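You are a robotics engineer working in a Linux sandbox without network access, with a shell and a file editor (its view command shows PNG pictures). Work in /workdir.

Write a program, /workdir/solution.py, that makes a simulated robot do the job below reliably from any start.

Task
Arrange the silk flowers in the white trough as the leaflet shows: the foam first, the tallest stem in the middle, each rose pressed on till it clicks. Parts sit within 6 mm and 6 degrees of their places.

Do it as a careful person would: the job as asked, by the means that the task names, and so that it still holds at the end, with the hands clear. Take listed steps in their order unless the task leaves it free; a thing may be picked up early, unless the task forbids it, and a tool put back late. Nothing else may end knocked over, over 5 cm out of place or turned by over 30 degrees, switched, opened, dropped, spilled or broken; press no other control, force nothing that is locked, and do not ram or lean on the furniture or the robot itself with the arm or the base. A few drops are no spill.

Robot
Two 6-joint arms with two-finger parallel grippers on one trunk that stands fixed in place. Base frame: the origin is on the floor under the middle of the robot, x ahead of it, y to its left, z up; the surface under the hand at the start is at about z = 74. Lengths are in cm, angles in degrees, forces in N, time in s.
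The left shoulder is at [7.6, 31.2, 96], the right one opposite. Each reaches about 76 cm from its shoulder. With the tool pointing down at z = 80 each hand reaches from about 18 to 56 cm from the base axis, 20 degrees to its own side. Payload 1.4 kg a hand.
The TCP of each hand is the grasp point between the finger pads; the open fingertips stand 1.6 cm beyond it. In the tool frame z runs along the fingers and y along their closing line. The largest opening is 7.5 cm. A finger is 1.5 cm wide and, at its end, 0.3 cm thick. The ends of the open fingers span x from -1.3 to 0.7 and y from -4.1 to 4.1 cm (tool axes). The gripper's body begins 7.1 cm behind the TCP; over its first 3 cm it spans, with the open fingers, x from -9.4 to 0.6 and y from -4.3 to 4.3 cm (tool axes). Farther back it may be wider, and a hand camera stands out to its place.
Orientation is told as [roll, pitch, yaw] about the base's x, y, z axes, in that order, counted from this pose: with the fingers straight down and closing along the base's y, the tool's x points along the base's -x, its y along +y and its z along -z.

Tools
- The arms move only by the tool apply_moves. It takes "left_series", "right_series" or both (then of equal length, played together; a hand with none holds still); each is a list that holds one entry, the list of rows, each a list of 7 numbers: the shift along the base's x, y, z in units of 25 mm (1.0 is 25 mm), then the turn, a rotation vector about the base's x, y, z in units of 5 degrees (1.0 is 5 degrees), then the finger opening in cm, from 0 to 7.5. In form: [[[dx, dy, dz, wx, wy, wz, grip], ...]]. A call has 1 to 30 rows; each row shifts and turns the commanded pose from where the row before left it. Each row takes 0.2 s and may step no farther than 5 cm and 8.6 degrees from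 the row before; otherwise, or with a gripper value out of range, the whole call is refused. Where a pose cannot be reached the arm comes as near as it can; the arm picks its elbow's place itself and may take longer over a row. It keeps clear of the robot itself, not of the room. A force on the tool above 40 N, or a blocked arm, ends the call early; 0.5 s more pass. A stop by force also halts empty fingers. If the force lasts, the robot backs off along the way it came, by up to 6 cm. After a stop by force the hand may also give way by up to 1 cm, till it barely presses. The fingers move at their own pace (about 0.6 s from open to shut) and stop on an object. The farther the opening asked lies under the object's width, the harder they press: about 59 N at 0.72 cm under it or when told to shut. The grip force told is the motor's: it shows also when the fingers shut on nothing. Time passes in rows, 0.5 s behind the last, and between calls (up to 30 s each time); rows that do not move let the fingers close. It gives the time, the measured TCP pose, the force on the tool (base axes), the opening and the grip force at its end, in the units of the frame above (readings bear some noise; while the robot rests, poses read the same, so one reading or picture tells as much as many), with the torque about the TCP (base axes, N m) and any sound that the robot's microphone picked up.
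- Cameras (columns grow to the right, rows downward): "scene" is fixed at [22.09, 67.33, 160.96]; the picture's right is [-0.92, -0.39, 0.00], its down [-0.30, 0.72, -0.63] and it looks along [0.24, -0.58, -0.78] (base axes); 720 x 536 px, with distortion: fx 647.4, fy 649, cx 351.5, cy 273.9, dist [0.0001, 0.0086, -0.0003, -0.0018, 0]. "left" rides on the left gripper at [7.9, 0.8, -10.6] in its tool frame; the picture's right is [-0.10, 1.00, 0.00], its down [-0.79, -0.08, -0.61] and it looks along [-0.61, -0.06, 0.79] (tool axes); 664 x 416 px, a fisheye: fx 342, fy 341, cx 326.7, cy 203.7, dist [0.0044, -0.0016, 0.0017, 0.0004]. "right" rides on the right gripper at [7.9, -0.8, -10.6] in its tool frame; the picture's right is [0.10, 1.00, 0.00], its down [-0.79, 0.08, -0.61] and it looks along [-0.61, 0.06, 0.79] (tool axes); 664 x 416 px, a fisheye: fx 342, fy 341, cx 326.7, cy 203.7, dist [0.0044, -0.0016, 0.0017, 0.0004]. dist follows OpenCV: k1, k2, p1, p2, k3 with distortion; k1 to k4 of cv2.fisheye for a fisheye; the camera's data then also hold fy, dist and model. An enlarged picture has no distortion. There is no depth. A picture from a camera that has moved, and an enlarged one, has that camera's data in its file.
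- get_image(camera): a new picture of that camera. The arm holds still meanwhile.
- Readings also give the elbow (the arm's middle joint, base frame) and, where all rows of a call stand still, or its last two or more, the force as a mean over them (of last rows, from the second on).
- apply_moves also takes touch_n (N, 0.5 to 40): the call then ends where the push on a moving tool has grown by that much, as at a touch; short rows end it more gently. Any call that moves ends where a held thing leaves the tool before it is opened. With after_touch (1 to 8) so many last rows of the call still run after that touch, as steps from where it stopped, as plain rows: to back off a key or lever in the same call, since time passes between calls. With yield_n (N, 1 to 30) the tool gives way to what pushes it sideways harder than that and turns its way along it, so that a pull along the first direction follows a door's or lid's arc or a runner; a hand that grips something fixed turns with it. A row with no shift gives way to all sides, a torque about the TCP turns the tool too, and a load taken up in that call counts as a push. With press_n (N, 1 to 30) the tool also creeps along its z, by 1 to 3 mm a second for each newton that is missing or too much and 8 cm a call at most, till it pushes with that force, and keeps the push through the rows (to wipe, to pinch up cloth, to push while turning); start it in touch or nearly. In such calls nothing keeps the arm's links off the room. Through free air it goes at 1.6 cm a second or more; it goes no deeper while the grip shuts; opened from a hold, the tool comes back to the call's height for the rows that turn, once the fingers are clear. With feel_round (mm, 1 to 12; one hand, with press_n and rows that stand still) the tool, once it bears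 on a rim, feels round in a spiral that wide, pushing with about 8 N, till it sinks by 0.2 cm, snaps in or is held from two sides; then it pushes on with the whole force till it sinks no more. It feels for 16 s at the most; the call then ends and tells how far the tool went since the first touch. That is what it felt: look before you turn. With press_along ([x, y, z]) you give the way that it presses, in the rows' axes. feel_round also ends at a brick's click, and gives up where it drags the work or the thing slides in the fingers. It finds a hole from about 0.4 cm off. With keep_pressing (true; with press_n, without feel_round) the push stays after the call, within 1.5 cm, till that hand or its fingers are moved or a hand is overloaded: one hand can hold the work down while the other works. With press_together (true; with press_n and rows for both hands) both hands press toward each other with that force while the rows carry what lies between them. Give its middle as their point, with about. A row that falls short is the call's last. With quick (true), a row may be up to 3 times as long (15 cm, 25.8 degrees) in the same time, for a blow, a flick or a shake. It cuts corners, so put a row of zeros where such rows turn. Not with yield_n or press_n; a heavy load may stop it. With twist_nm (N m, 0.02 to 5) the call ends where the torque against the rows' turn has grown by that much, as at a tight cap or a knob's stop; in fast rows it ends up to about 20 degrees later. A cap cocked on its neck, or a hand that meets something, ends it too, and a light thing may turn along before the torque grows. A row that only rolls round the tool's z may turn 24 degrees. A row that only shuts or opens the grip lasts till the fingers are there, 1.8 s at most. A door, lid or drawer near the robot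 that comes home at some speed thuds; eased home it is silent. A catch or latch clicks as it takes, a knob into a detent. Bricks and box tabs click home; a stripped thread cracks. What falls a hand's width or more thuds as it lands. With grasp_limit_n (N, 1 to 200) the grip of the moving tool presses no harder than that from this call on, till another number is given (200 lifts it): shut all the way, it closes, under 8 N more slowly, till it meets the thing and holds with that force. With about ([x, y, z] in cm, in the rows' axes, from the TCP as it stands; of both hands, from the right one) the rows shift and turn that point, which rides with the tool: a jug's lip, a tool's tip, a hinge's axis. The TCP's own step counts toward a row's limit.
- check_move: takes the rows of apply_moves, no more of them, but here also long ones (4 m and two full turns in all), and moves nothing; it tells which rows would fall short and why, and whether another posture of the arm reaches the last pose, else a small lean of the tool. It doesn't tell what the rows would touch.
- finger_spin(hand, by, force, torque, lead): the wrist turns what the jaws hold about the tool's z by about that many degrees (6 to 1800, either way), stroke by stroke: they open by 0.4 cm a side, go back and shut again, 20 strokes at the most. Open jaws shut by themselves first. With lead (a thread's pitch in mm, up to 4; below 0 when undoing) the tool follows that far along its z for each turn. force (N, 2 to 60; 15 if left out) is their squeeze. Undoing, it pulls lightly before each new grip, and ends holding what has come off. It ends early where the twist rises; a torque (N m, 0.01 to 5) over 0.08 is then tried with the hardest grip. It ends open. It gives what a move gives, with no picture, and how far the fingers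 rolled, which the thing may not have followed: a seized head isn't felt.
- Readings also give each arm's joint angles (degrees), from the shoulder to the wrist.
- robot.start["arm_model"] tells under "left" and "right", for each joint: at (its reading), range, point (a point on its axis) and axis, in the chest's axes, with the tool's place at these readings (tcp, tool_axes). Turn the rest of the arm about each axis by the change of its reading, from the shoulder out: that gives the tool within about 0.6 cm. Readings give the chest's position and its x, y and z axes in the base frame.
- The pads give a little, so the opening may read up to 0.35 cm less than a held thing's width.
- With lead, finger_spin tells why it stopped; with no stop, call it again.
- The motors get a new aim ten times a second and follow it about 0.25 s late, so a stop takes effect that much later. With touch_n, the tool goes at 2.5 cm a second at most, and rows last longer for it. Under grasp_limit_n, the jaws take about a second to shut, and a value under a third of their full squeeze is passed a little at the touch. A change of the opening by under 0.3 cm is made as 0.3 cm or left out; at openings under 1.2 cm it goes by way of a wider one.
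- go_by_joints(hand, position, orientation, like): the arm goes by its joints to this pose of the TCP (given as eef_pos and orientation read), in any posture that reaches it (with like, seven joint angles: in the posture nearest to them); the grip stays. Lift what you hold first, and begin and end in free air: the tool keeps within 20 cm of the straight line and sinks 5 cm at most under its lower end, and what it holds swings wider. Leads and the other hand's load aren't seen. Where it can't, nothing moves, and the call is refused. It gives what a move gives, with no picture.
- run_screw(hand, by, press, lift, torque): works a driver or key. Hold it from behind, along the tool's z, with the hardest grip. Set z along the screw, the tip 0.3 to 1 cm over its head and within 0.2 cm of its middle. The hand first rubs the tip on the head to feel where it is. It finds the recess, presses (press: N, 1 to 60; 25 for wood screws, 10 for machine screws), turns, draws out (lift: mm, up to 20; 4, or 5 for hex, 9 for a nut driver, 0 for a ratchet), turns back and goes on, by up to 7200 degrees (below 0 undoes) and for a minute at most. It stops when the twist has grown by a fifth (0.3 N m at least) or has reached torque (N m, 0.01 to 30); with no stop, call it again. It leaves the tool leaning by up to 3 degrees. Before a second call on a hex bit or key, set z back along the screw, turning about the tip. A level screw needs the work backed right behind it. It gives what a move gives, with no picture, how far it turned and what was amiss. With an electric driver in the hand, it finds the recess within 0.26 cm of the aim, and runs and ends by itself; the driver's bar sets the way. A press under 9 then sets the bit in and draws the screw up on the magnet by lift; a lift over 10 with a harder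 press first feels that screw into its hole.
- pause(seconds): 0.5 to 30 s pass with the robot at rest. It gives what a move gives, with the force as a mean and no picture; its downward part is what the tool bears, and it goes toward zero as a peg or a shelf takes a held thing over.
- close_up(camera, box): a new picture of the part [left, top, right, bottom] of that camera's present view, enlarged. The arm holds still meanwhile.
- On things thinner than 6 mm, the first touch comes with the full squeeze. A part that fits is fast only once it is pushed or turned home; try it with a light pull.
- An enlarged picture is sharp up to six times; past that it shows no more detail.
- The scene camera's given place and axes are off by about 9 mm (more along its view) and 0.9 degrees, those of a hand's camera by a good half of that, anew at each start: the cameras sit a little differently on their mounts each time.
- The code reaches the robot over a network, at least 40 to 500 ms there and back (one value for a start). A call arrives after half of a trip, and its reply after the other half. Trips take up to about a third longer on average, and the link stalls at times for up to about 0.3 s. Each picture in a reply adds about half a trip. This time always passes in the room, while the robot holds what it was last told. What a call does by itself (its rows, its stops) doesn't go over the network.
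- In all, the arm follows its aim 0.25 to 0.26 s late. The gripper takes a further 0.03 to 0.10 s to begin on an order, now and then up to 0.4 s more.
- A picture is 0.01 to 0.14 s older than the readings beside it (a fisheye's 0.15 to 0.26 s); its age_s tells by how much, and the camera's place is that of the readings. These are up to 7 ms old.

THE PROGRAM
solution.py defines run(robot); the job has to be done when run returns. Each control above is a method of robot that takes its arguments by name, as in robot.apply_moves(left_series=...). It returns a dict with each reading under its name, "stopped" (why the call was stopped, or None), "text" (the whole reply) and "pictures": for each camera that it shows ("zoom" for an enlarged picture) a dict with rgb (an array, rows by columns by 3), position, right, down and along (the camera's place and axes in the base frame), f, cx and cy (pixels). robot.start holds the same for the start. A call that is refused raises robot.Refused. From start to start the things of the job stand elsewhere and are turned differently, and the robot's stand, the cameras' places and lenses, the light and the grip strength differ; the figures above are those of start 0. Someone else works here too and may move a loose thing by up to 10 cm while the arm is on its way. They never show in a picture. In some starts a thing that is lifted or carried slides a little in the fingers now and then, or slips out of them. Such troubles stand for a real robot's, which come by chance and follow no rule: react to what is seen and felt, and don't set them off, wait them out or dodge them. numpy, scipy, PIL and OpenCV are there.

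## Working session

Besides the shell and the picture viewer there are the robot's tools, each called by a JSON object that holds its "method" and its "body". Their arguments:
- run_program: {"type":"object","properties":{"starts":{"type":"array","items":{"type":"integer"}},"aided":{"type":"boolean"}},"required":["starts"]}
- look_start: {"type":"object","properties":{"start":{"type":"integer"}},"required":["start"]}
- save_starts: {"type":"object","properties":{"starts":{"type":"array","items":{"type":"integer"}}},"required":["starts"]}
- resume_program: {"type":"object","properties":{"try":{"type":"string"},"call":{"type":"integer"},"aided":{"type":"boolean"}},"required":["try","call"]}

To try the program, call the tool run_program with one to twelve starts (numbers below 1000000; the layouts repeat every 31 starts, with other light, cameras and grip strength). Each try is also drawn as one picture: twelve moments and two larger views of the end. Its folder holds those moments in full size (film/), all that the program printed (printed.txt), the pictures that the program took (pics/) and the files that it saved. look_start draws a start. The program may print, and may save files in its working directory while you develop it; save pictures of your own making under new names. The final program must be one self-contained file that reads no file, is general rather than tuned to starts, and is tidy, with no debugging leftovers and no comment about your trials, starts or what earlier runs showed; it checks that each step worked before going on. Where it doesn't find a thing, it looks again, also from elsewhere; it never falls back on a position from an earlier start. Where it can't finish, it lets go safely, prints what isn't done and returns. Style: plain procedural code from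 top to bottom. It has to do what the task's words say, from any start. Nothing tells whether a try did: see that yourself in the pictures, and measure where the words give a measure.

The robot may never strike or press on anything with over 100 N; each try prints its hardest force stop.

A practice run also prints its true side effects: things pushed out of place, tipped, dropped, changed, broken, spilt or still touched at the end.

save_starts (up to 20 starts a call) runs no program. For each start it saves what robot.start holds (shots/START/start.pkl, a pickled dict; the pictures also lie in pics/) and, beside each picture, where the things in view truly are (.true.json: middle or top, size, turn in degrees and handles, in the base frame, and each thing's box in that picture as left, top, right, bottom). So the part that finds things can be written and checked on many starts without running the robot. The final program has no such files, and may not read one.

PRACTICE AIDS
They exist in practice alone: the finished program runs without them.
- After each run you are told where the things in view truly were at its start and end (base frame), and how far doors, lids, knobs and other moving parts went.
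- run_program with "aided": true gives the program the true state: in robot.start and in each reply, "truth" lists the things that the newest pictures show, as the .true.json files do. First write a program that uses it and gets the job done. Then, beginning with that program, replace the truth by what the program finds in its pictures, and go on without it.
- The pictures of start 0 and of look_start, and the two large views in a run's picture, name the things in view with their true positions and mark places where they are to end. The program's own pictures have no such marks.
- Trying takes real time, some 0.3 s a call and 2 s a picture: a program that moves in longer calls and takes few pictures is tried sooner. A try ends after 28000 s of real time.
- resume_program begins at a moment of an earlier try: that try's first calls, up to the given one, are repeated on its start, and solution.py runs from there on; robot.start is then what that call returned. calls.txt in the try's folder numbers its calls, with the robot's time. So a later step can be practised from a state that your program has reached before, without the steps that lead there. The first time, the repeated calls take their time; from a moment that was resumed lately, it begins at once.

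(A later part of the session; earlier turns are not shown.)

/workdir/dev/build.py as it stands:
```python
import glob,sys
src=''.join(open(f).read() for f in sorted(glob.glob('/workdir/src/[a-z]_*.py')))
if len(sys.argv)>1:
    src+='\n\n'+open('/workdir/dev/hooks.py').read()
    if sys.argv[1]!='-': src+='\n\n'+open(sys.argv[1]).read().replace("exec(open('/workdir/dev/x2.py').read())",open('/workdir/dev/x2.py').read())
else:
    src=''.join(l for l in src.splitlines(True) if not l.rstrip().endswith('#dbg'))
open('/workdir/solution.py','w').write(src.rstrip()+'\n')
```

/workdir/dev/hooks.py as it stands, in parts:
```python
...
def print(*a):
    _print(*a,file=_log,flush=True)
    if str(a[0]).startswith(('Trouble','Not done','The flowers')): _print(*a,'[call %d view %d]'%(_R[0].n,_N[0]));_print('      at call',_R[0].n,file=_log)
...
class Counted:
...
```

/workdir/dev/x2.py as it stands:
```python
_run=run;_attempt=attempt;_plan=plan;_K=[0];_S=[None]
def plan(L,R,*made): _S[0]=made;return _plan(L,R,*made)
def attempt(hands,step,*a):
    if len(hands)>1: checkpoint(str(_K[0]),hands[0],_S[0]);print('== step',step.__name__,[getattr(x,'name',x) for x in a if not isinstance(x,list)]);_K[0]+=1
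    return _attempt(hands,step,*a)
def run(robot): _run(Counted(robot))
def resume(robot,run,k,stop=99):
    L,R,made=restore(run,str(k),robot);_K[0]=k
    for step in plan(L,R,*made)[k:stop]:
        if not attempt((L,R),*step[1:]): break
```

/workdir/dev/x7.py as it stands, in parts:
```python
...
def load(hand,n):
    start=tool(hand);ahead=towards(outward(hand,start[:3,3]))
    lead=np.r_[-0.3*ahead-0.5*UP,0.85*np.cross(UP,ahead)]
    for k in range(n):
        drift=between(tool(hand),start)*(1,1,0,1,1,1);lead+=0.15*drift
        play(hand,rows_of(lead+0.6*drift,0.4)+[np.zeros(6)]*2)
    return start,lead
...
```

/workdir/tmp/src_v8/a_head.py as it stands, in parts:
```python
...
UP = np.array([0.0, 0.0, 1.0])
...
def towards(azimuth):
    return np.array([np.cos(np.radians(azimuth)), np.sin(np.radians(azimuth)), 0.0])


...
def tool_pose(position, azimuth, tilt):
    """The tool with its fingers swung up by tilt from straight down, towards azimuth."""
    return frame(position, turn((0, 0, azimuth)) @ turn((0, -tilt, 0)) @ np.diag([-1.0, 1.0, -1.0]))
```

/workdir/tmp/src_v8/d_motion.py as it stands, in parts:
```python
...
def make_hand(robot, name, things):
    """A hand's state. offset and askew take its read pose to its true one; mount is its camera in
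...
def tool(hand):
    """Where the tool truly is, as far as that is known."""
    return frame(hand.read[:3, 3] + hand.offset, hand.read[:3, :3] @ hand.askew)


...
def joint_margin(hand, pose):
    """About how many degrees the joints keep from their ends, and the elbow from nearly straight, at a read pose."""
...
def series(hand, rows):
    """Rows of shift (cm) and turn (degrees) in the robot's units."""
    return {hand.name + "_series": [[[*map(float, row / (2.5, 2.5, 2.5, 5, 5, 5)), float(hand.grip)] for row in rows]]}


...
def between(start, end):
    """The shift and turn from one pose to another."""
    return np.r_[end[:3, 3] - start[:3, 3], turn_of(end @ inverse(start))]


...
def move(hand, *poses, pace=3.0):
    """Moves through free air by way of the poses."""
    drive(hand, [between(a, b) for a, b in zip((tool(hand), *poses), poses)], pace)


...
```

View /workdir/runs/057_start22/film.png

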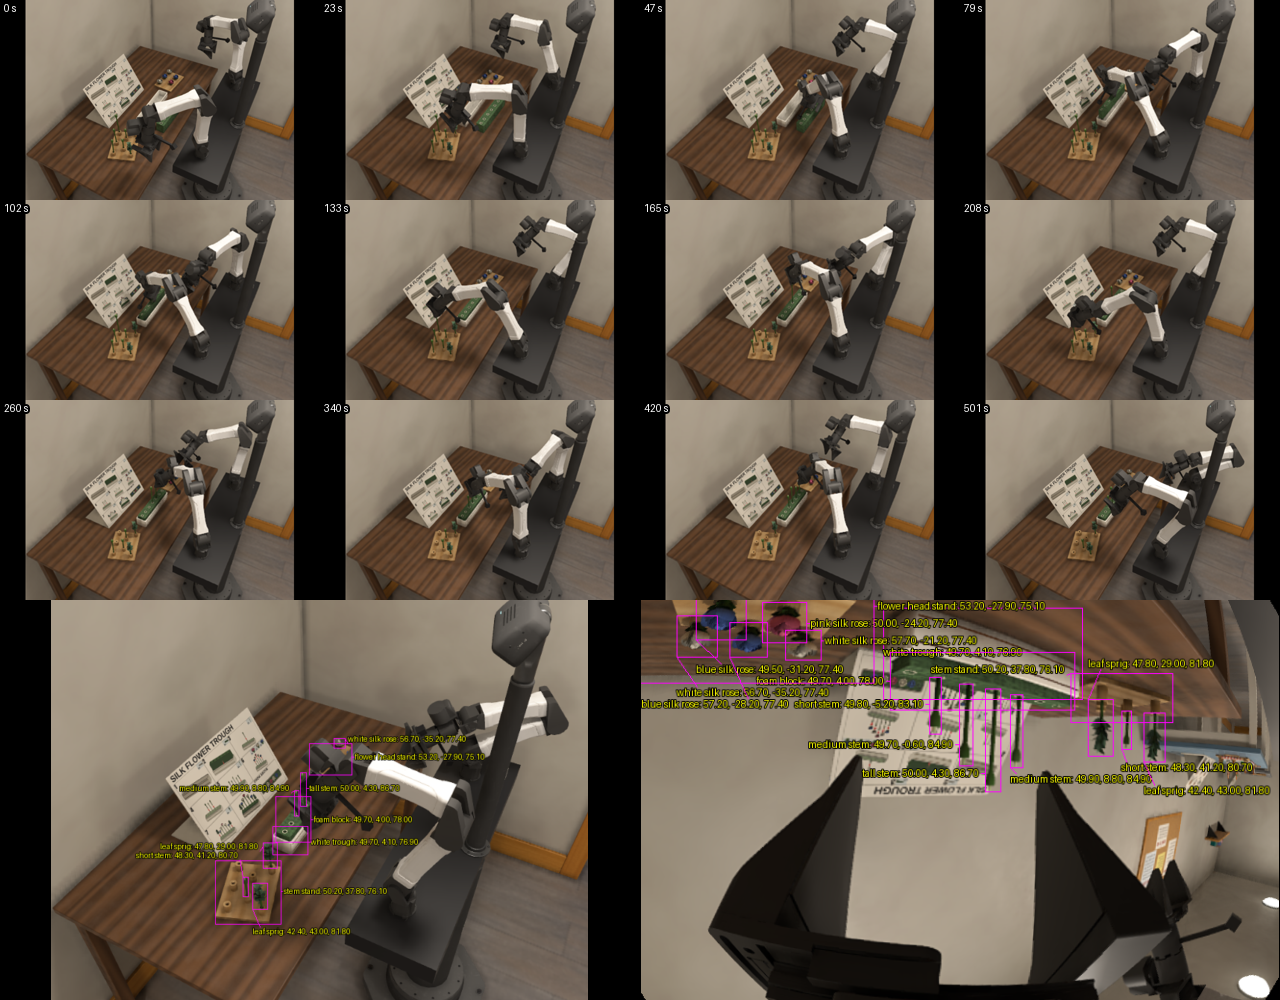

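```bash
cd /workdir; awk '{print $4}' runs/057_start22/calls.txt | uniq -c | tail -12; grep -n -v check_move runs/057_start22/calls.txt | tail -12; ls runs/057_start22/pics | tail -5; ls runs/057_start22
```

```text
      1 apply_moves
      1 close_up
     18 apply_moves
      1 check_move
      1 apply_moves
      1 close_up
     14 check_move
      1 apply_moves
      1 close_up
     25 check_move
      2 apply_moves
    408 check_move
371:371 433.1 s apply_moves
372:372 434.1 s apply_moves
373:373 435.6 s apply_moves
374:374 436.9 s apply_moves
375:375 438.2 s apply_moves
376:376 439.8 s apply_moves
378:378 441.8 s apply_moves
379:379 441.9 s close_up
394:394 446.6 s apply_moves
395:395 446.7 s close_up
421:421 454.0 s apply_moves
422:422 455.4 s apply_moves
399_zoom.png
421_zoom.json
421_zoom.png
438_zoom.json
438_zoom.png
calls.txt
film
film.png
pics
printed.txt
solution.py
```

```bash
cd /workdir && cat > solution.py <<'E'
def run(robot):
    s=robot.start
    for k in s:
        if k not in('pictures','text','arm_model'): print(k,s[k])
    print(s['text'][-600:])
    for d in ([1,0,0,0,0,0],[-1,0,0,0,0,0],[0,1,0,0,0,0],[0,-1,0,0,0,0],[0,0,1,0,0,0],[0,0,-1,0,0,0],[0,0,0,0,0,0]):
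        print(d,robot.check_move(right_series=[[d+[7.5]]])['text'][:300])
E
python3 - <<'E'
import pickle,glob
s=pickle.load(open(glob.glob('/workdir/shots/*/start.pkl')[0],'rb'))
print(s['arm_model']['right'])
E
```

```text
{'at': [33.3, 19.72, 0.0, 81.65, 78.47, 89.66, 33.23], 'range': [[-148.0, 173.0], [-88.0, 118.0], [0.0, 0.0], [2.0, 175.0], [-88.0, 88.0], [2.0, 178.0], [-118.0, 118.0]], 'point': [[6.0, -30.0, -4.09], [7.67, -28.9, 0.0], [7.67, -28.9, 0.0], [15.12, -24.01, 24.85], [36.18, -10.17, 25.9], [39.5, -7.99, 18.51], [36.2, -10.14, 14.97]], 'axis': [[0.0, 0.0, 1.0], [-0.549, 0.8358, 0.0], [0.0, 0.0, 0.0], [-0.549, 0.8358, 0.0], [-0.549, 0.8358, 0.0], [-0.8358, -0.549, -0.0027], [-0.001, 0.0065, -1.0]], 'slides': [False, False, False, False, False, False, False], 'tcp': [31.78, -10.06, 1.88], 'tool_axes': [[-1.0, -0.0013, 0.001], [-0.0013, 1.0, 0.0065], [-0.001, 0.0065, -1.0]]}
```

{"method": "resume_program", "body": {"try": "057_start22", "call": 422}}

```text
start 22: the program ran to its end; ended at 456 s after 7 calls; force stops 0; side effects: none; picture: runs/058_start22/film.png
truly, at the start (base frame, cm): white trough middle [49.7, 4.1, 76.9], turned -90.0 degrees; foam block middle [36.3, 3.4, 77.3], turned -93.0 degrees; short stem middle [48.3, 41.2, 80.7], turned -69.0 degrees; medium stem middle [51.4, 46.4, 82.5], turned -69.0 degrees; tall stem middle [57.4, 32.5, 84.3], turned -69.0 degrees; medium stem middle [54.6, 39.5, 82.5], turned -69.0 degrees; short stem middle [51.1, 34.2, 80.7], turned -69.0 degrees; leaf sprig middle [42.4, 43.0, 81.8], turned -69.0 degrees; leaf sprig middle [47.8, 29.0, 81.8], turned -69.0 degrees; blue silk rose middle [49.5, -31.2, 77.4], turned -94.0 degrees; white silk rose middle [56.7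, -35.2, 77.4], turned -94.0 degrees; pink silk rose middle [50.0, -24.2, 77.4], turned -94.0 degrees; white silk rose middle [57.7, -21.2, 77.4], turned -94.0 degrees; blue silk rose middle [57.2, -28.2, 77.4], turned -94.0 degrees; flower head stand middle [53.2, -27.9, 75.1], turned -94.0 degrees; stem stand middle [50.2, 37.8, 76.1], turned -69.0 degrees
truly, at the end (base frame, cm): white trough middle [49.7, 4.1, 76.9], turned -90.0 degrees; foam block middle [49.7, 4.0, 78.0], turned -90.0 degrees; short stem middle [48.3, 41.2, 80.7], turned -69.0 degrees; medium stem middle [49.9, 8.8, 84.9], turned -113.0 degrees; tall stem middle [50.0, 4.3, 86.7], turned -101.0 degrees; medium stem middle [49.7, -0.6, 84.9], turned -72.0 degrees; short stem middle [49.8, -5.2, 83.1], turned -42.0 degrees; leaf sprig middle [42.4, 43.0, 81.8], turned -69.0 degrees; leaf sprig middle [47.8, 29.0, 81.8], turned -69.0 degrees; blue silk rose middle [49.5, -31.2, 77.4], turned -94.0 degrees; white silk rose middle [56.7, -35.2, 77.4], turned -94.0 degrees; pink silk rose middle [50.0, -24.2, 77.4], turned -94.0 degrees; white silk rose middle [57.7, -21.2, 77.4], turned -94.0 degrees; blue silk rose middle [57.2, -28.2, 77.4], turned -94.0 degrees; flower head stand middle [53.2, -27.9, 75.1], turned -94.0 degrees; stem stand middle [50.2, 37.8, 76.1], turned -69.0 degrees
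stopped None
time_s 455.4
left_eef_pos [31.88, 30.33, 105.84]
left_orientation [0.9, -28.7, 0.0]
left_force [0.3, 0.2, -1.1]
left_mean force [-0.81, -0.23, -1.41]
left_wrist_torque [0.04, -0.01, -0.01]
left_width 7.49
left_gripper_force 0.1
left_joint angles [-0.2, -17.1, 0.0, 102.8, 65.6, 90.8, -0.2]
left_elbow [0.2, 30.0, 121.2]
right_eef_pos [24.64, -18.33, 93.52]
right_orientation [8.2, -60.6, 23.6]
right_force [0.6, 0.2, 0.0]
right_mean force [0.42, -0.1, 0.45]
right_wrist_torque [-0.04, 0.02, -0.04]
right_width 7.49
right_gripper_force 0.0
right_joint angles [28.7, -65.3, 0.0, 164.5, 20.0, 86.2, 2.5]
right_elbow [-13.29, -40.49, 107.01]
left joints allow a turn about the tool's z of [120.0, -130.0]
chest position [0.0, -0.01, 96.0]
chest axes [[1.0, 0.0, 0.0], [0.0, 1.0, 0.0], [0.0, 0.0, 1.0]]
ipper_force: 0.1
left_joint angles: [-0.2, -17.1, 0.0, 102.8, 65.6, 90.8, -0.2]
left_elbow: [0.2, 30.0, 121.2]
right_eef_pos: [24.64, -18.33, 93.52]
right_orientation: [8.2, -60.6, 23.6]
right_force: [0.6, 0.2, 0.0]
right_mean force: [0.42, -0.1, 0.45]
right_wrist_torque: [-0.04, 0.02, -0.04]
right_width: 7.49
right_gripper_force: 0.0
right_joint angles: [28.7, -65.3, 0.0, 164.5, 20.0, 86.2, 2.5]
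right_elbow: [-13.29, -40.49, 107.01]
left joints allow a turn about the tool's z of: [120.0, -130.0]
chest position: [0.0, -0.01, 96.0]
chest axes: [[1.0, 0.0, 0.0], [0.0, 1.0, 0.0], [0.0, 0.0, 1.0]]
[1, 0, 0, 0, 0, 0] every row is in reach
[-1, 0, 0, 0, 0, 0] right hand would fall short: row 1 (row 1: the arm would meet the robot's body; short by 2.5 cm and 0.0 degrees; no clear posture reaches the last pose from here; it does with the tool turned by [-13.0, -6.0, -26.0] degrees about the base axes)
[0, 1, 0, 0, 0, 0] every row is in reach
[0, -1, 0, 0, 0, 0] right hand would fall short: row 1 (row 1: the arm would meet the robot's body; short by 2.5 cm and 0.0 degrees; no clear posture reaches the last pose from here; it does with the tool turned by [7.0, 3.0, 13.0] degrees about the base axes)
[0, 0, 1, 0, 0, 0] right hand would fall short: row 1 (row 1: the arm would meet the robot's body; short by 2.5 cm and 0.0 degrees; no clear posture reaches the last pose from here; it does with the tool turned by [10.0, -7.0, 9.0] degrees about the base axes)
[0, 0, -1, 0, 0, 0] every row is in reach
[0, 0, 0, 0, 0, 0] every row is in reach
```

```bash
cd /workdir && cat > dev/x12.py <<'E'
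exec(open('/workdir/dev/x2.py').read())
_follow=follow
def follow(hand,route,goal):
    a=tool(hand);j=hand.reply[hand.name+'_joint angles']
    try: _follow(hand,route,goal)
    finally: print('   follow',hand.name,a[:3,3],j,'->',goal[:3,3],'legs',[l.round(1) for l in route],'at',tool(hand)[:3,3],hand.reply[hand.name+'_joint angles'])
_attempt2=attempt
def attempt(hands,step,*a):
    if _K[0]>6: return False
    return _attempt2(hands,step,*a)
E
python3 dev/build.py dev/x12.py
```

```text
(no output)
```

{"method": "run_program", "body": {"starts": [22]}}

```text
start 22: the program ran to its end; ended at 542 s after 441 calls; force stops 0; side effects: none; picture: runs/059_start22/film.png
truly, at the start (base frame, cm): white trough middle [49.7, 4.1, 76.9], turned -90.0 degrees; foam block middle [36.3, 3.4, 77.3], turned -93.0 degrees; short stem middle [48.3, 41.2, 80.7], turned -69.0 degrees; medium stem middle [51.4, 46.4, 82.5], turned -69.0 degrees; tall stem middle [57.4, 32.5, 84.3], turned -69.0 degrees; medium stem middle [54.6, 39.5, 82.5], turned -69.0 degrees; short stem middle [51.1, 34.2, 80.7], turned -69.0 degrees; leaf sprig middle [42.4, 43.0, 81.8], turned -69.0 degrees; leaf sprig middle [47.8, 29.0, 81.8], turned -69.0 degrees; blue silk rose middle [49.5, -31.2, 77.4], turned -94.0 degrees; white silk rose middle [56.7, -35.2, 77.4], turned -94.0 degrees; pink silk rose middle [50.0, -24.2, 77.4], turned -94.0 degrees; white silk rose middle [57.7, -21.2, 77.4], turned -94.0 degrees; blue silk rose middle [57.2, -28.2, 77.4], turned -94.0 degrees; flower head stand middle [53.2, -27.9, 75.1], turned -94.0 degrees; stem stand middle [50.2, 37.8, 76.1], turned -69.0 degrees
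truly, at the end (base frame, cm): white trough middle [49.7, 4.1, 76.9], turned -90.0 degrees; foam block middle [49.8, 4.2, 78.0], turned -90.0 degrees; short stem middle [49.9, 13.4, 83.1], turned -153.0 degrees; medium stem middle [49.9, 9.0, 84.9], turned -115.0 degrees; tall stem middle [49.7, 3.9, 86.7], turned -99.0 degrees; medium stem middle [49.9, -0.5, 84.9], turned -66.0 degrees; short stem middle [49.9, -5.0, 83.1], turned -49.0 degrees; leaf sprig middle [42.4, 43.0, 81.8], turned -69.0 degrees; leaf sprig middle [47.8, 29.1, 81.8], turned -69.0 degrees; blue silk rose middle [49.5, -31.2, 77.4], turned -94.0 degrees; white silk rose middle [56.7, -35.2, 77.4], turned -94.0 degrees; pink silk rose middle [50.0, -24.2, 77.4], turned -94.0 degrees; white silk rose middle [57.7, -21.2, 77.4], turned -94.0 degrees; blue silk rose middle [57.2, -28.2, 77.4], turned -94.0 degrees; stem stand middle [50.1, 37.8, 76.1], turned -69.0 degrees; leaflet middle [75.5, 9.5, 87.3], turned -91.0 degrees
Trouble: the short stem does not go into its hole. [call 324 view 52]
Not done: blue rose, blue rose, white rose, white rose, pink rose, check of the roses, leaf sprig, leaf sprig, check of the roses. [call 441 view 69]
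```

```bash
cd /workdir && n=$(grep -n "== step set_stem.*short" runs/059_start22/log.txt | head -1 | cut -d: -f1) && sed -n "$n,\$p" runs/059_start22/log.txt | grep -v "backed\|anchor" | sed 's/array(//g; s/  */ /g' | cut -c1-330 | head -90; grep -c "! short" runs/055*/log.txt
```

```text
== step set_stem ['left', 'short stem', 'foam', 9.2]
 follow right [40.12 -5.17 99.65] [30.0, 6.7, 0.0, 99.5, 34.5, 69.7, -20.3] -> [ 32. -30. 106.] legs [[0., 0., 0., 0., 0., 0.]), [ -8.2, -24.8, 6.1, -3.3, 6.2, -57.4]), [0., 0., 0., 0., 0., 0.])] at [ 32.33 -29.94 105.5 ] [-2.0, -22.9, 0.0, 108.9, 58.0, 86.2, -1.4]
 look left [10. 50. 37.] cost 0.6 0
 follow left [45.9 10.71 95.04] [24.8, 18.5, 0.0, 95.1, 34.2, 89.9, -0.9] -> [37.73 34.65 96.88] legs [[0., 0., 0., 0., 0., 0.]), [-8.5, 23.1, 2.3, 3.4, 20.4, 35.1]), [0., 0., 0., 0., 0., 0.])] at [37.59 34.65 97.15] [-7.7, 8.9, 0.0, 97.2, 62.0, 91.6, 2.1]
 fit [47] 18 wood q 0.92 [50.41 37.54 74.12] moved [0.06 0.08 0.12] [-0. 0.1 0. ] 0.0s
 follow left [37.5 34.71 97.04] [-7.7, 8.9, 0.0, 97.2, 62.0, 91.6, 2.1] -> [47.23 34.98 87.37] legs [[0., 0., 0., 0., 0., 0.]), [ 10. , 0.5, -8.1, -1.8, -36.9, -25.4]), [ 0., 0., -3., 0., 0., 0.])] at [47.13 35.07 87.45] [-13.0, 14.6, 0.0, 129.2, -8.5, 69.7, -20.6]
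 fit [48] 62 stem q 0.82 [50.32 33.45 75.53] moved [-0.7 -0.61 0.23] [-2.7 0.5 -0. ] 0.4s
shut 369.9 [50.98 33.8 84.25] [-2.7, -47.7, -13.3] F [-0.72, -0.24, 0.1] w 1.22 57.8 off [ 0.25 -0.21 1.56] ask [-0.6 -6.9 1.6] 
 follow left [50.88 33.86 88.73] [-11.0, 18.7, 0.0, 118.8, -1.2, 69.7, -17.1] -> [49.32 -6.49 92.74] legs [[-13.9, -1.2, 0. , 0. , 0. , 0. ]), [ 2.7, -29.4, 4.8, 7.3, -4.6, 25.9]), [10.7, -9. , 0. , 0. , 0. , 0. ])] at [49.34 -6.74 93.73] [48.8, 51.5, 0.0, 51.1, 46.9, 135.0, 44.2]
 look right [24. 12. 42.] cost 7.4 0
 follow right [ 32.35 -29.94 105.6 ] [-2.0, -22.9, 0.0, 108.8, 58.0, 86.2, -1.4] -> [ 23.83 -15.28 97.68] legs [[0., 0., 0., 0., 0., 0.]), [ -8.6, 14.5, -4.3, 6.8, -20.5, 21.8]), [ 0., 0., -3., 0., 0., 0.])] at [ 23.59 -15.32 98.01] [51.2, -54.3, 0.0, 147.9, 31.0, 110.5, 18.5]
 fit [49] 22 foam q 1.00 [49.79 3.95 74.68] moved [0.38 0.19 0.01] [ 0. -0.2 -0.3] 0.1s
 ! short 304 check_move ["right hand : row 1, 2 (row 1: 's body; short by 6.6 cm and 0.0 degrees; another posture of the arm)"]
 ! short 305 check_move ["right hand : row 1, 2, 3 (row 1: 's body; short by 6.7 cm and 0.0 degrees; another posture of the arm)"]
 ! short 306 check_move ["right hand : row 1, 2, 3 (row 1: 's body; short by 7.4 cm and 0.0 degrees; another posture of the arm)"]
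 ! short 307 check_move ["right hand : row 1, 2, 3 (row 1: 's body; short by 6.6 cm and 9.0 degrees; another posture of the arm)"]
 look right [59. 12. 34.] cost 5.4 0
 follow right [ 23.5 -15.25 97.92] [51.2, -54.3, 0.0, 147.9, 31.0, 110.5, 18.5] -> [ 38.63 -21.36 96.02] legs [[-5.4, -4.5, 8.1, 0. , 0. , 0. ]), [14. , -3.4, -0.3, -1.8, -2.3, 35.7]), [ 6.8, 1.8, -10. , 0. , 0. , 0. ])] at [ 38.66 -21.4 96.22] [-4.5, -7.3, 0.0, 126.3, 26.2, 39.1, -46.8]
 fit [50] 22 foam q 0.96 [49.86 3.95 74.47] moved [ 0.37 0.26 -0.2 ] [ 0.1 -0.3 -0.2] 0.1s
 fit [49, 50] 3 stem q 0.90 [49.84 -6.61 84.52] moved [ 0.12 -0.1 -0.1 ] [ 0.5 -2.1 0. ] 0.1s
stem off [ 0.35 -1.72 3.23] [-0.68 2.77 0. ]
 look right [59. 12. 34.] cost 5.4 0
 follow right [ 38.53 -21.21 96.27] [-4.5, -7.2, 0.0, 126.4, 26.1, 39.1, -46.8] -> [ 38.61 -21.38 94.56] legs [[0., 0., 0., 0., 0., 0.]), [ 0.1, -0.2, -1.7, -0.7, 0.3, -0.3]), [0., 0., 0., 0., 0., 0.])] at [ 38.68 -21.33 94.59] [-4.4, -5.5, 0.0, 128.4, 23.1, 39.8, -47.1]
 fit [51] 22 foam q 0.95 [49.67 4.27 74.66] moved [ 0.04 0.06 -0.01] [ 0. -0. -0.1] 0.1s
 look right [24. 28. 47.] cost 6.7 0
 follow right [ 38.63 -21.32 94.63] [-4.4, -5.5, 0.0, 128.4, 23.1, 39.8, -47.1] -> [ 23.17 -15.61 105.87] legs [[-6.8, -1.8, 0. , 0. , 0. , 0. ]), [-14.5, 3.4, 11.3, -9.1, 14.6, -34.9]), [5.4, 4.5, 0. , 0. , 0. , 0. ])] at [ 23.07 -15.51 105.22] [44.5, -35.2, 0.0, 116.4, 59.3, 100.5, 18.5]
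 fit [52] 22 foam q 0.98 [50.17 4.14 75.03] moved [0.16 0.55 0.36] [ 0.5 -0.3 0.1] 0.1s
 fit [51, 52] 3 stem q 0.97 [49.66 -4.88 81.85] moved [ 0.15 -0.05 -0.04] [-0.3 0.1 -0. ] 0.1s
stem off [0.15 0.01 0.56] [ 0.18 -0.1 0. ]
lower 2.70 1.24 402.8 [49.35 -5.05 89.54] [7.8, -49.4, 4.5] F [-1.1, 0.6, 0.1] w 1.22 58.3 off [-0.75 -1.08 0.62] ask [ 3.5 -3.1 -4. ] 
Trouble: the short stem does not go into its hole.
 at call 324
 follow right [ 22.84 -15.53 105.02] [44.3, -35.2, 0.0, 116.3, 59.2, 100.5, 18.4] -> [ 32. -30. 106.] legs [[0., 0., 0., 0., 0., 0.]), [ 9. , -14.3, 0.3, -2.8, 3.4, -22.7]), [0., 0., 0., 0., 0., 0.])] at [ 31.93 -30.09 106.31] [-2.4, -23.9, 0.0, 108.1, 59.0, 86.3, -1.2]
 look right [31. 30. 55.] cost 7.5 0
 follow right [ 31.93 -30.09 106.31] [-2.4, -23.9, 0.0, 108.1, 59.0, 86.3, -1.2] -> [ 19.72 -13.06 102.44] legs [[0., 0., 0., 0., 0., 0.]), [-12. , 16.9, -3.2, 1.9, -1.8, 29.9]), [0., 0., 0., 0., 0., 0.])] at [ 19.65 -13.05 102.42] [56.0, -36.7, 0.0, 122.3, 56.6, 102.9, 22.1]
 fit [53] 22 foam q 0.89 [49.68 4.69 74.42] moved [-0.39 0.04 -0.25] [1.4 0.5 1. ] 0.1s
 follow right [ 19.96 -12.71 103.62] [56.0, -36.7, 0.0, 122.3, 56.6, 102.9, 22.1] -> [ 32. -30. 106.] legs [[0., 0., 0., 0., 0., 0.]), [ 12.2, -16.8, 2.9, -2.6, 2.1, -30.1]), [0., 0., 0., 0., 0., 0.])] at [ 31.94 -30.05 105.89] [-1.7, -23.9, 0.0, 108.9, 58.4, 87.4, -1.0]
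 follow left [49.22 -4.88 92.17] [46.8, 49.3, 0.0, 56.6, 45.8, 132.0, 43.3] -> [49.32 -6.5 92.74] legs [[0., 0., 3., 0., 0., 0.]), [ 0.3, -1.6, -0. , -1. , -0.8, -6.7]), [ 0. , 0. , -2.4, 0. , 0. , 0. ])] at [49.42 -6.58 93.53] [47.0, 47.3, 0.0, 58.3, 40.0, 128.2, 36.7]
 look right [30. 18. 42.] cost 6.4 0
 follow right [ 31.94 -30.05 105.89] [-1.7, -23.9, 0.0, 108.9, 58.4, 87.4, -1.0] -> [ 26.04 -17.15 100.57] legs [[0., 0., 0., 0., 0., 0.]), [ -6. , 12.6, -4.6, 6.3, -13.7, 27.9]), [0., 0., 0., 0., 0., 0.])] at [ 26.14 -17.17 100.68] [29.7, -45.4, 0.0, 135.9, 38.3, 87.6, 3.7]
 fit [54] 22 foam q 0.99 [50.1 4.29 74.87] moved [0. 0.49 0.2 ] [ 1.2 -0.7 0.3] 0.1s
 ! short 341 check_move ["right hand : row 1, 2, 3 (row 1: 's body; short by 0.6 cm and 0.0 degrees; another posture of the arm)"]
 ! short 342 check_move ["right hand : row 1 (row 1: 's body; short by 0.6 cm and 0.0 degrees; another posture of the arm)"]
 look right [55. 15. 34.] cost 4.4 0
 follow right [ 26.05 -17.34 100.75] [29.7, -45.4, 0.0, 135.9, 38.3, 87.6, 3.7] -> [ 37.59 -20.1 97. ] legs [[0. , 0. , 6.3, 0. , 0. , 0. ]), [11.9, -3.2, -0.3, 0.1, -5.1, 25.5]), [ 0., 0., -10., 0., 0., 0.])] at [ 37.66 -19.91 97.1 ] [0.9, -12.3, 0.0, 127.8, 24.9, 47.9, -38.0]
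 fit [55] 22 foam q 0.97 [49.71 4.36 74.87] moved [-0.06 0.09 0.2 ] [ 0. 0.3 -0.3] 0.1s
 fit [54, 55] 3 stem q 1.00 [49.87 -6.57 84.65] moved [ 0.3 -0.02 0.12] [ 0.2 -0.3 -0. ] 0.1s
stem off [ 0.36 -1.66 3.36] [ 0.43 0.28 -0. ]
 look right [63. 18. 34.] cost 4.4 0
 follow right [ 37.74 -19.95 97. ] [0.9, -12.3, 0.0, 127.8, 24.9, 47.9, -38.0] -> [ 40.24 -21.3 96.58] legs [[0., 0., 0., 0., 0., 0.]), [ 2.6, -1.4, -0.5, -2.6, 2. , 8.5]), [0., 0., 0., 0., 0., 0.])] at [ 40.15 -21.36 96.33] [-2.3, 0.3, 0.0, 114.7, 38.4, 43.8, -53.7]
 fit [56] 22 foam q 0.98 [49.94 4.24 74.6 ] moved [ 0.04 0.31 -0.07] [ 0.2 -0. -0.5] 0.1s
 look right [27. 34. 47.] cost 6.7 0
 follow right [ 40.12 -21.39 96.49] [-2.3, 0.3, 0.0, 114.7, 38.4, 43.8, -53.7] -> [ 25.6 -16.02 108.59] legs [[0., 0., 0., 0., 0., 0.]), [-14.7, 5.6, 12.5, -9.8, 13.1, -36.3]), [0., 0., 0., 0., 0., 0.])] at [ 25.9 -16.17 108.53] [33.7, -24.1, 0.0, 100.7, 67.2, 91.3, 8.1]
 fit [57] 22 foam q 0.99 [49.97 4.23 74.59] moved [ 0.04 0.33 -0.08] [ 0.6 -0.4 0.1] 0.1s
 fit [56, 57] 3 stem q 0.88 [49.43 -5.05 81.86] moved [-0.09 -0.14 0.04] [-0.4 0.5 -0. ] 0.1s
stem off [-0.09 -0.12 0.57] [ 0.42 -0.34 0. ]
lower -0.16 0.34 445.8 [49.29 -5.02 86.68] [7.6, -49.5, -2.0] F [0.1, -0.2, 0.7] w 1.22 57.5 off [-0.67 -1.22 0.81] ask [ 3.4 -3.1 -4. ] 
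back off [-0.71 -0.04 0.71] [0.7, 1.1, 1.5, 1.5, 1.5, 1.5, 1.5]
 ! short 367 check_move ["right hand : row 3 (row 3: 's body; short by 6.2 cm and 0.0 degrees; another posture of the arm)"]
 look right [24. 19. 47.] cost 6.2 0
 follow right [ 25.9 -16.27 108.77] [33.7, -24.1, 0.0, 100.6, 67.3, 91.3, 8.1] -> [ 20.88 -16.67 99.36] legs [[-5.8, -4. , 0. , 0. , 0. , 0. ]), [ -4.7, -1.3, -6.2, 6.2, -12.5, -3.6]), [ 5.2, 4.7, -3. , 0. , 0. , 0. ])] at [ 20.56 -16.82 99.43] [54.1, -54.2, 0.0, 139.1, 48.0, 110.3, 23.0]
 fit [58] 25 foam q 0.99 [49.53 4.38 74.03] moved [-0.11 -0.11 -0.64] [-0.4 -0.5 -0.1] 0.1s
 look right [59. 21. 34.] cost 3.0 0
 follow right [ 20.51 -17.22 99.74] [54.1, -54.2, 0.0, 139.1, 48.0, 110.3, 23.0] -> [ 39.24 -20.09 95.47] legs [[0., 0., 0., 0., 0., 0.]), [19.1, -3.4, -1.4, -2.9, -1.3, 34.5]), [ 0., 0., -3., 0., 0., 0.])] at [ 39.44 -19.81 95.59] [2.9, -3.6, 0.0, 120.3, 30.7, 51.3, -43.1]
 fit [59] 25 foam q 0.99 [49.65 4.5 74.9 ] moved [-0.24 0. 0.23] [-0.1 0.3 0.1] 0.1s
 fit [58, 59] 3 stem q 0.88 [49.62 -4.85 77.7 ] moved [ 0.09 0.08 -0.04] [ 0.6 -1.1 0. ] 0.1s
in foam short stem [9.12 0.09 3.03] lean [1.1 0.7] yaw 94.2 q 0.88
== checkpoint 6 call 373 t 458.0
== step set_stem ['left', 'short stem', 'foam', -9.2]
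 follow right [ 39.35 -19.91 95.54] [2.9, -3.6, 0.0, 120.3, 30.7, 51.3, -43.1] -> [ 32. -30. 106.] legs [[0., 0., 0., 0., 0., 0.]), [ -7.8, -9.8, 10.1, -5.3, 11.6, -57. ]), [0., 0., 0., 0., 0., 0.])] at [ 32.13 -29.95 105.49] [-1.8, -24.0, 0.0, 110.0, 57.2, 86.9, -0.7]
 look left [10. 50. 37.] cost 0.6 0
 follow left [45.02 -5.24 90.77] [50.2, 38.6, 0.0, 79.8, 29.7, 130.9, 39.7] -> [37.75 34.63 96.88] legs [[0., 0., 0., 0., 0., 0.]), [-7.9, 38.5, 6.5, -8.3, 37.3, 7.4]), [0., 0., 0., 0., 0., 0.])] at [37.51 34.59 97.23] [-7.5, 8.9, 0.0, 96.7, 62.6, 91.7, 2.4]
 fit [60] 15 wood q 0.91 [50.26 37.55 73.9 ] moved [-0.04 -0.07 -0.1 ] [ 0. -0. -0.1] 0.0s
 follow left [37.62 34.52 97.34] [-7.5, 8.9, 0.0, 96.7, 62.6, 91.7, 2.4] -> [47.13 37.99 88.33] legs [[0., 0., 0., 0., 0., 0.]), [ 8.8, 3. , -6.7, 13.9, -17.9, 52.2]), [ 0., 0., -3., 0., 0., 0.])] at [47.27 38.07 88.51] [-3.6, 24.2, 0.0, 101.4, 36.7, 119.1, 54.2]
 fit [61] 62 stem q 0.93 [48.08 41.77 76.09] moved [0.59 0.84 0.79] [ 4.7 -0.6 -0. ] 0.1s
shut 481.9 [48.41 40.83 84.52] [7.4, -34.1, 59.9] F [-0.08, -0.05, 0.13] w 1.25 58.0 off [0.31 0.21 0.44] ask [ 5.2 -5.6 -3.5] 
 follow left [48.26 40.88 89.24] [-6.6, 29.7, 0.0, 89.9, 45.0, 121.5, 51.2] -> [49.74 15.11 93.01] legs [[-6.8, -1.7, 10. , 0. , 0. , 0. ]), [ 2.2, -21. , -0.9, -4.9, -5. , -84.3]), [ 6.6, -2.3, -6.2, 0. , 0. , 0. ])] at [49.65 15.22 93.23] [17.6, 20.2, 0.0, 99.7, 23.4, 88.7, -1.7]
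 look right [24. 12. 34.] cost 5.4 0
 follow right [ 32.12 -29.97 105.59] [-1.8, -24.0, 0.0, 109.8, 57.3, 86.9, -0.6] -> [31.2 5.64 95.63] legs [[0., 0., 0., 0., 0., 0.]), [ -1.3, 35.7, -9.5, 7. , -19.9, 22.7]), [0., 0., 0., 0., 0., 0.])] at [31.12 5.33 95.6 ] [63.8, 3.4, 0.0, 120.1, 5.0, 119.8, 27.1]
 fit [62] 25 foam q 1.00 [49.47 4.55 74.65] moved [-0.29 -0.18 -0.02] [-0.2 -0.1 -0.1] 0.1s
 look right [59. 28. 34.] cost 3.4 0
 follow right [31.17 5.01 95.62] [63.8, 3.4, 0.0, 120.1, 5.0, 119.8, 27.1] -> [ 40.35 -1.09 100.84] legs [[0., 0., 0., 0., 0., 0.]), [ 9.6, -6.6, 5. , -11.7, 8.9, 34.9]), [0., 0., 0., 0., 0., 0.])] at [ 40.33 -0.92 101.01] [35.6, 11.3, 0.0, 91.3, 36.3, 72.9, -16.2]
 fit [63] 25 foam q 1.00 [49.55 4.54 74.72] moved [-0.25 -0.09 0.05] [-0.2 0.1 -0.1] 0.1s
 fit [62, 63] 3 stem q 0.90 [50.6 14.69 84. ] moved [ 0.96 0.12 -0.05] [-0.9 -6.1 0.1] 0.1s
stem off [0.86 1.21 2.71] [ 3.31 5.26 -0. ]
 look right [59. 28. 34.] cost 3.4 0
 follow right [ 40.34 -1.12 100.96] [35.6, 11.3, 0.0, 91.3, 36.3, 72.9, -16.2] -> [40.37 -1.09 99.83] legs [[0., 0., 0., 0., 0., 0.]), [ 0. , 0. , -1.1, -0.6, 0.9, -0. ]), [0., 0., 0., 0., 0., 0.])] at [40.42 -1.05 99.99] [35.6, 12.4, 0.0, 91.6, 36.0, 72.9, -16.2]
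 fit [64] 25 foam q 0.96 [49.63 4.31 74.66] moved [-0.03 -0. -0.01] [-0. -0. 0.] 0.1s
 look right [24. 12. 34.] cost 5.4 0
 follow right [ 40.4 -1.07 100.07] [35.6, 12.4, 0.0, 91.6, 36.0, 72.9, -16.2] -> [31.19 5.66 94.63] legs [[0., 0., 0., 0., 0., 0.]), [ -9.6, 7. , -5.3, 11.8, -9.4, -34.9]), [0., 0., 0., 0., 0., 0.])] at [31.4 5.65 94.67] [63.9, 5.3, 0.0, 120.4, 2.4, 119.6, 26.8]
runs/055_start66/log.txt:10
runs/055_start67/log.txt:18
runs/055_start68/log.txt:7
runs/055_start70/log.txt:18
runs/055_start71/log.txt:9
runs/055_start72/log.txt:0
runs/055_start73/log.txt:3
runs/055_start75/log.txt:1
```

```bash
cd /workdir && cat > solution.py <<'E'
def run(robot):
    s=robot.start
    print(s['stopped'],[l for l in s['text'].split('\n') if l.startswith('right') or 'short' in l or 'reach' in l])
E
python3 - <<'E'
import json,glob,numpy as np
for f in sorted(glob.glob('/workdir/runs/057_start22/pics/*.json'))[-3:]:
    d=json.load(open(f));print(f[-14:],d['position'],d['along'])
E
```

```text
/399_zoom.json [30.28, -34.64, 109.54] [0.492, 0.8319, -0.2565]
/421_zoom.json [32.73, -34.81, 101.93] [0.4345, 0.8903, -0.136]
/438_zoom.json [13.62, -25.62, 91.72] [0.8232, 0.5472, 0.1514]
```

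{"method": "resume_program", "body": {"try": "057_start22", "call": 421}}

```text
start 22: the program ran to its end; ended at 454 s after 0 calls; force stops 0; side effects: none; picture: runs/060_start22/film.png
truly, at the start (base frame, cm): white trough middle [49.7, 4.1, 76.9], turned -90.0 degrees; foam block middle [36.3, 3.4, 77.3], turned -93.0 degrees; short stem middle [48.3, 41.2, 80.7], turned -69.0 degrees; medium stem middle [51.4, 46.4, 82.5], turned -69.0 degrees; tall stem middle [57.4, 32.5, 84.3], turned -69.0 degrees; medium stem middle [54.6, 39.5, 82.5], turned -69.0 degrees; short stem middle [51.1, 34.2, 80.7], turned -69.0 degrees; leaf sprig middle [42.4, 43.0, 81.8], turned -69.0 degrees; leaf sprig middle [47.8, 29.0, 81.8], turned -69.0 degrees; blue silk rose middle [49.5, -31.2, 77.4], turned -94.0 degrees; white silk rose middle [56.7, -35.2, 77.4], turned -94.0 degrees; pink silk rose middle [50.0, -24.2, 77.4], turned -94.0 degrees; white silk rose middle [57.7, -21.2, 77.4], turned -94.0 degrees; blue silk rose middle [57.2, -28.2, 77.4], turned -94.0 degrees; flower head stand middle [53.2, -27.9, 75.1], turned -94.0 degrees; stem stand middle [50.2, 37.8, 76.1], turned -69.0 degrees
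truly, at the end (base frame, cm): white trough middle [49.7, 4.1, 76.9], turned -90.0 degrees; foam block middle [49.7, 4.0, 78.0], turned -90.0 degrees; short stem middle [48.3, 41.2, 80.7], turned -69.0 degrees; medium stem middle [49.9, 8.8, 84.9], turned -113.0 degrees; tall stem middle [50.0, 4.3, 86.7], turned -101.0 degrees; medium stem middle [49.7, -0.6, 84.9], turned -72.0 degrees; short stem middle [49.8, -5.2, 83.1], turned -42.0 degrees; leaf sprig middle [42.4, 43.0, 81.8], turned -69.0 degrees; leaf sprig middle [47.8, 29.0, 81.8], turned -69.0 degrees; blue silk rose middle [49.5, -31.2, 77.4], turned -94.0 degrees; white silk rose middle [56.7, -35.2, 77.4], turned -94.0 degrees; pink silk rose middle [50.0, -24.2, 77.4], turned -94.0 degrees; white silk rose middle [57.7, -21.2, 77.4], turned -94.0 degrees; blue silk rose middle [57.2, -28.2, 77.4], turned -94.0 degrees; flower head stand middle [53.2, -27.9, 75.1], turned -94.0 degrees; stem stand middle [50.2, 37.8, 76.1], turned -69.0 degrees
None ['right_eef_pos: [24.64, -18.33, 93.52]', 'right_orientation: [8.2, -60.6, 23.6]', 'right_force: [0.6, 0.2, 0.0]', 'right_mean force: [0.48, -0.16, 0.45]', 'right_wrist_torque: [-0.04, 0.02, -0.04]', 'right_width: 7.49', 'right_gripper_force: 0.0', 'right_joint angles: [28.7, -65.3, 0.0, 164.5, 20.0, 86.2, 2.5]', 'right_elbow: [-13.29, -40.49, 107.01]']
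```

```bash
cd /workdir && cat > dev/x13.py <<'E'
def run(robot):
    robot=Counted(robot)
    L,R=make_hand(robot,'left',[]),make_hand(robot,'right',[]);L.other,R.other=R,L
    move(L,tool_pose(L.base+(26,10,106),20,35));move(R,tool_pose(R.base+(32,0,102),0,55))
    G=np.random.default_rng(1);out=[]
    while len(out)<700:
        az=G.uniform(-20,75);r=G.uniform(14,36)
        pose=tool_pose(R.base+r*towards(az)+UP*G.uniform(88,112),az+G.uniform(-40,40),G.uniform(15,80))
        if joint_margin(R,pose)<3: continue
        t=robot.r.check_move(**series(R,[between(tool(R),pose)]))['text']
        out.append((pose,t))
    _pk.dump((R.base,tool(R),out),open('samples.pkl','wb'))
E
python3 dev/build.py dev/x13.py
```

```text
(no output)
```

{"method": "run_program", "body": {"starts": [22]}}

```text
start 22: the program ran to its end; ended at 61 s after 702 calls; force stops 0; side effects: none; picture: runs/061_start22/film.png
truly, at the start (base frame, cm): white trough middle [49.7, 4.1, 76.9], turned -90.0 degrees; foam block middle [36.3, 3.4, 77.3], turned -93.0 degrees; short stem middle [48.3, 41.2, 80.7], turned -69.0 degrees; medium stem middle [51.4, 46.4, 82.5], turned -69.0 degrees; tall stem middle [57.4, 32.5, 84.3], turned -69.0 degrees; medium stem middle [54.6, 39.5, 82.5], turned -69.0 degrees; short stem middle [51.1, 34.2, 80.7], turned -69.0 degrees; leaf sprig middle [42.4, 43.0, 81.8], turned -69.0 degrees; leaf sprig middle [47.8, 29.0, 81.8], turned -69.0 degrees; blue silk rose middle [49.5, -31.2, 77.4], turned -94.0 degrees; white silk rose middle [56.7, -35.2, 77.4], turned -94.0 degrees; pink silk rose middle [50.0, -24.2, 77.4], turned -94.0 degrees; white silk rose middle [57.7, -21.2, 77.4], turned -94.0 degrees; blue silk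 rose middle [57.2, -28.2, 77.4], turned -94.0 degrees; flower head stand middle [53.2, -27.9, 75.1], turned -94.0 degrees; stem stand middle [50.2, 37.8, 76.1], turned -69.0 degrees
truly, at the end (base frame, cm): white trough middle [49.7, 4.1, 76.9], turned -90.0 degrees; foam block middle [36.3, 3.4, 77.3], turned -93.0 degrees; short stem middle [48.3, 41.2, 80.7], turned -69.0 degrees; medium stem middle [51.4, 46.4, 82.5], turned -69.0 degrees; tall stem middle [57.4, 32.5, 84.3], turned -69.0 degrees; medium stem middle [54.6, 39.5, 82.5], turned -69.0 degrees; short stem middle [51.1, 34.2, 80.7], turned -69.0 degrees; leaf sprig middle [42.4, 43.0, 81.8], turned -69.0 degrees; leaf sprig middle [47.8, 29.0, 81.8], turned -69.0 degrees; blue silk rose middle [49.5, -31.2, 77.4], turned -94.0 degrees; white silk rose middle [56.7, -35.2, 77.4], turned -94.0 degrees; pink silk rose middle [50.0, -24.2, 77.4], turned -94.0 degrees; white silk rose middle [57.7, -21.2, 77.4], turned -94.0 degrees; blue silk rose middle [57.2, -28.2, 77.4], turned -94.0 degrees; flower head stand middle [53.2, -27.9, 75.1], turned -94.0 degrees; stem stand middle [50.2, 37.8, 76.1], turned -69.0 degrees
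```

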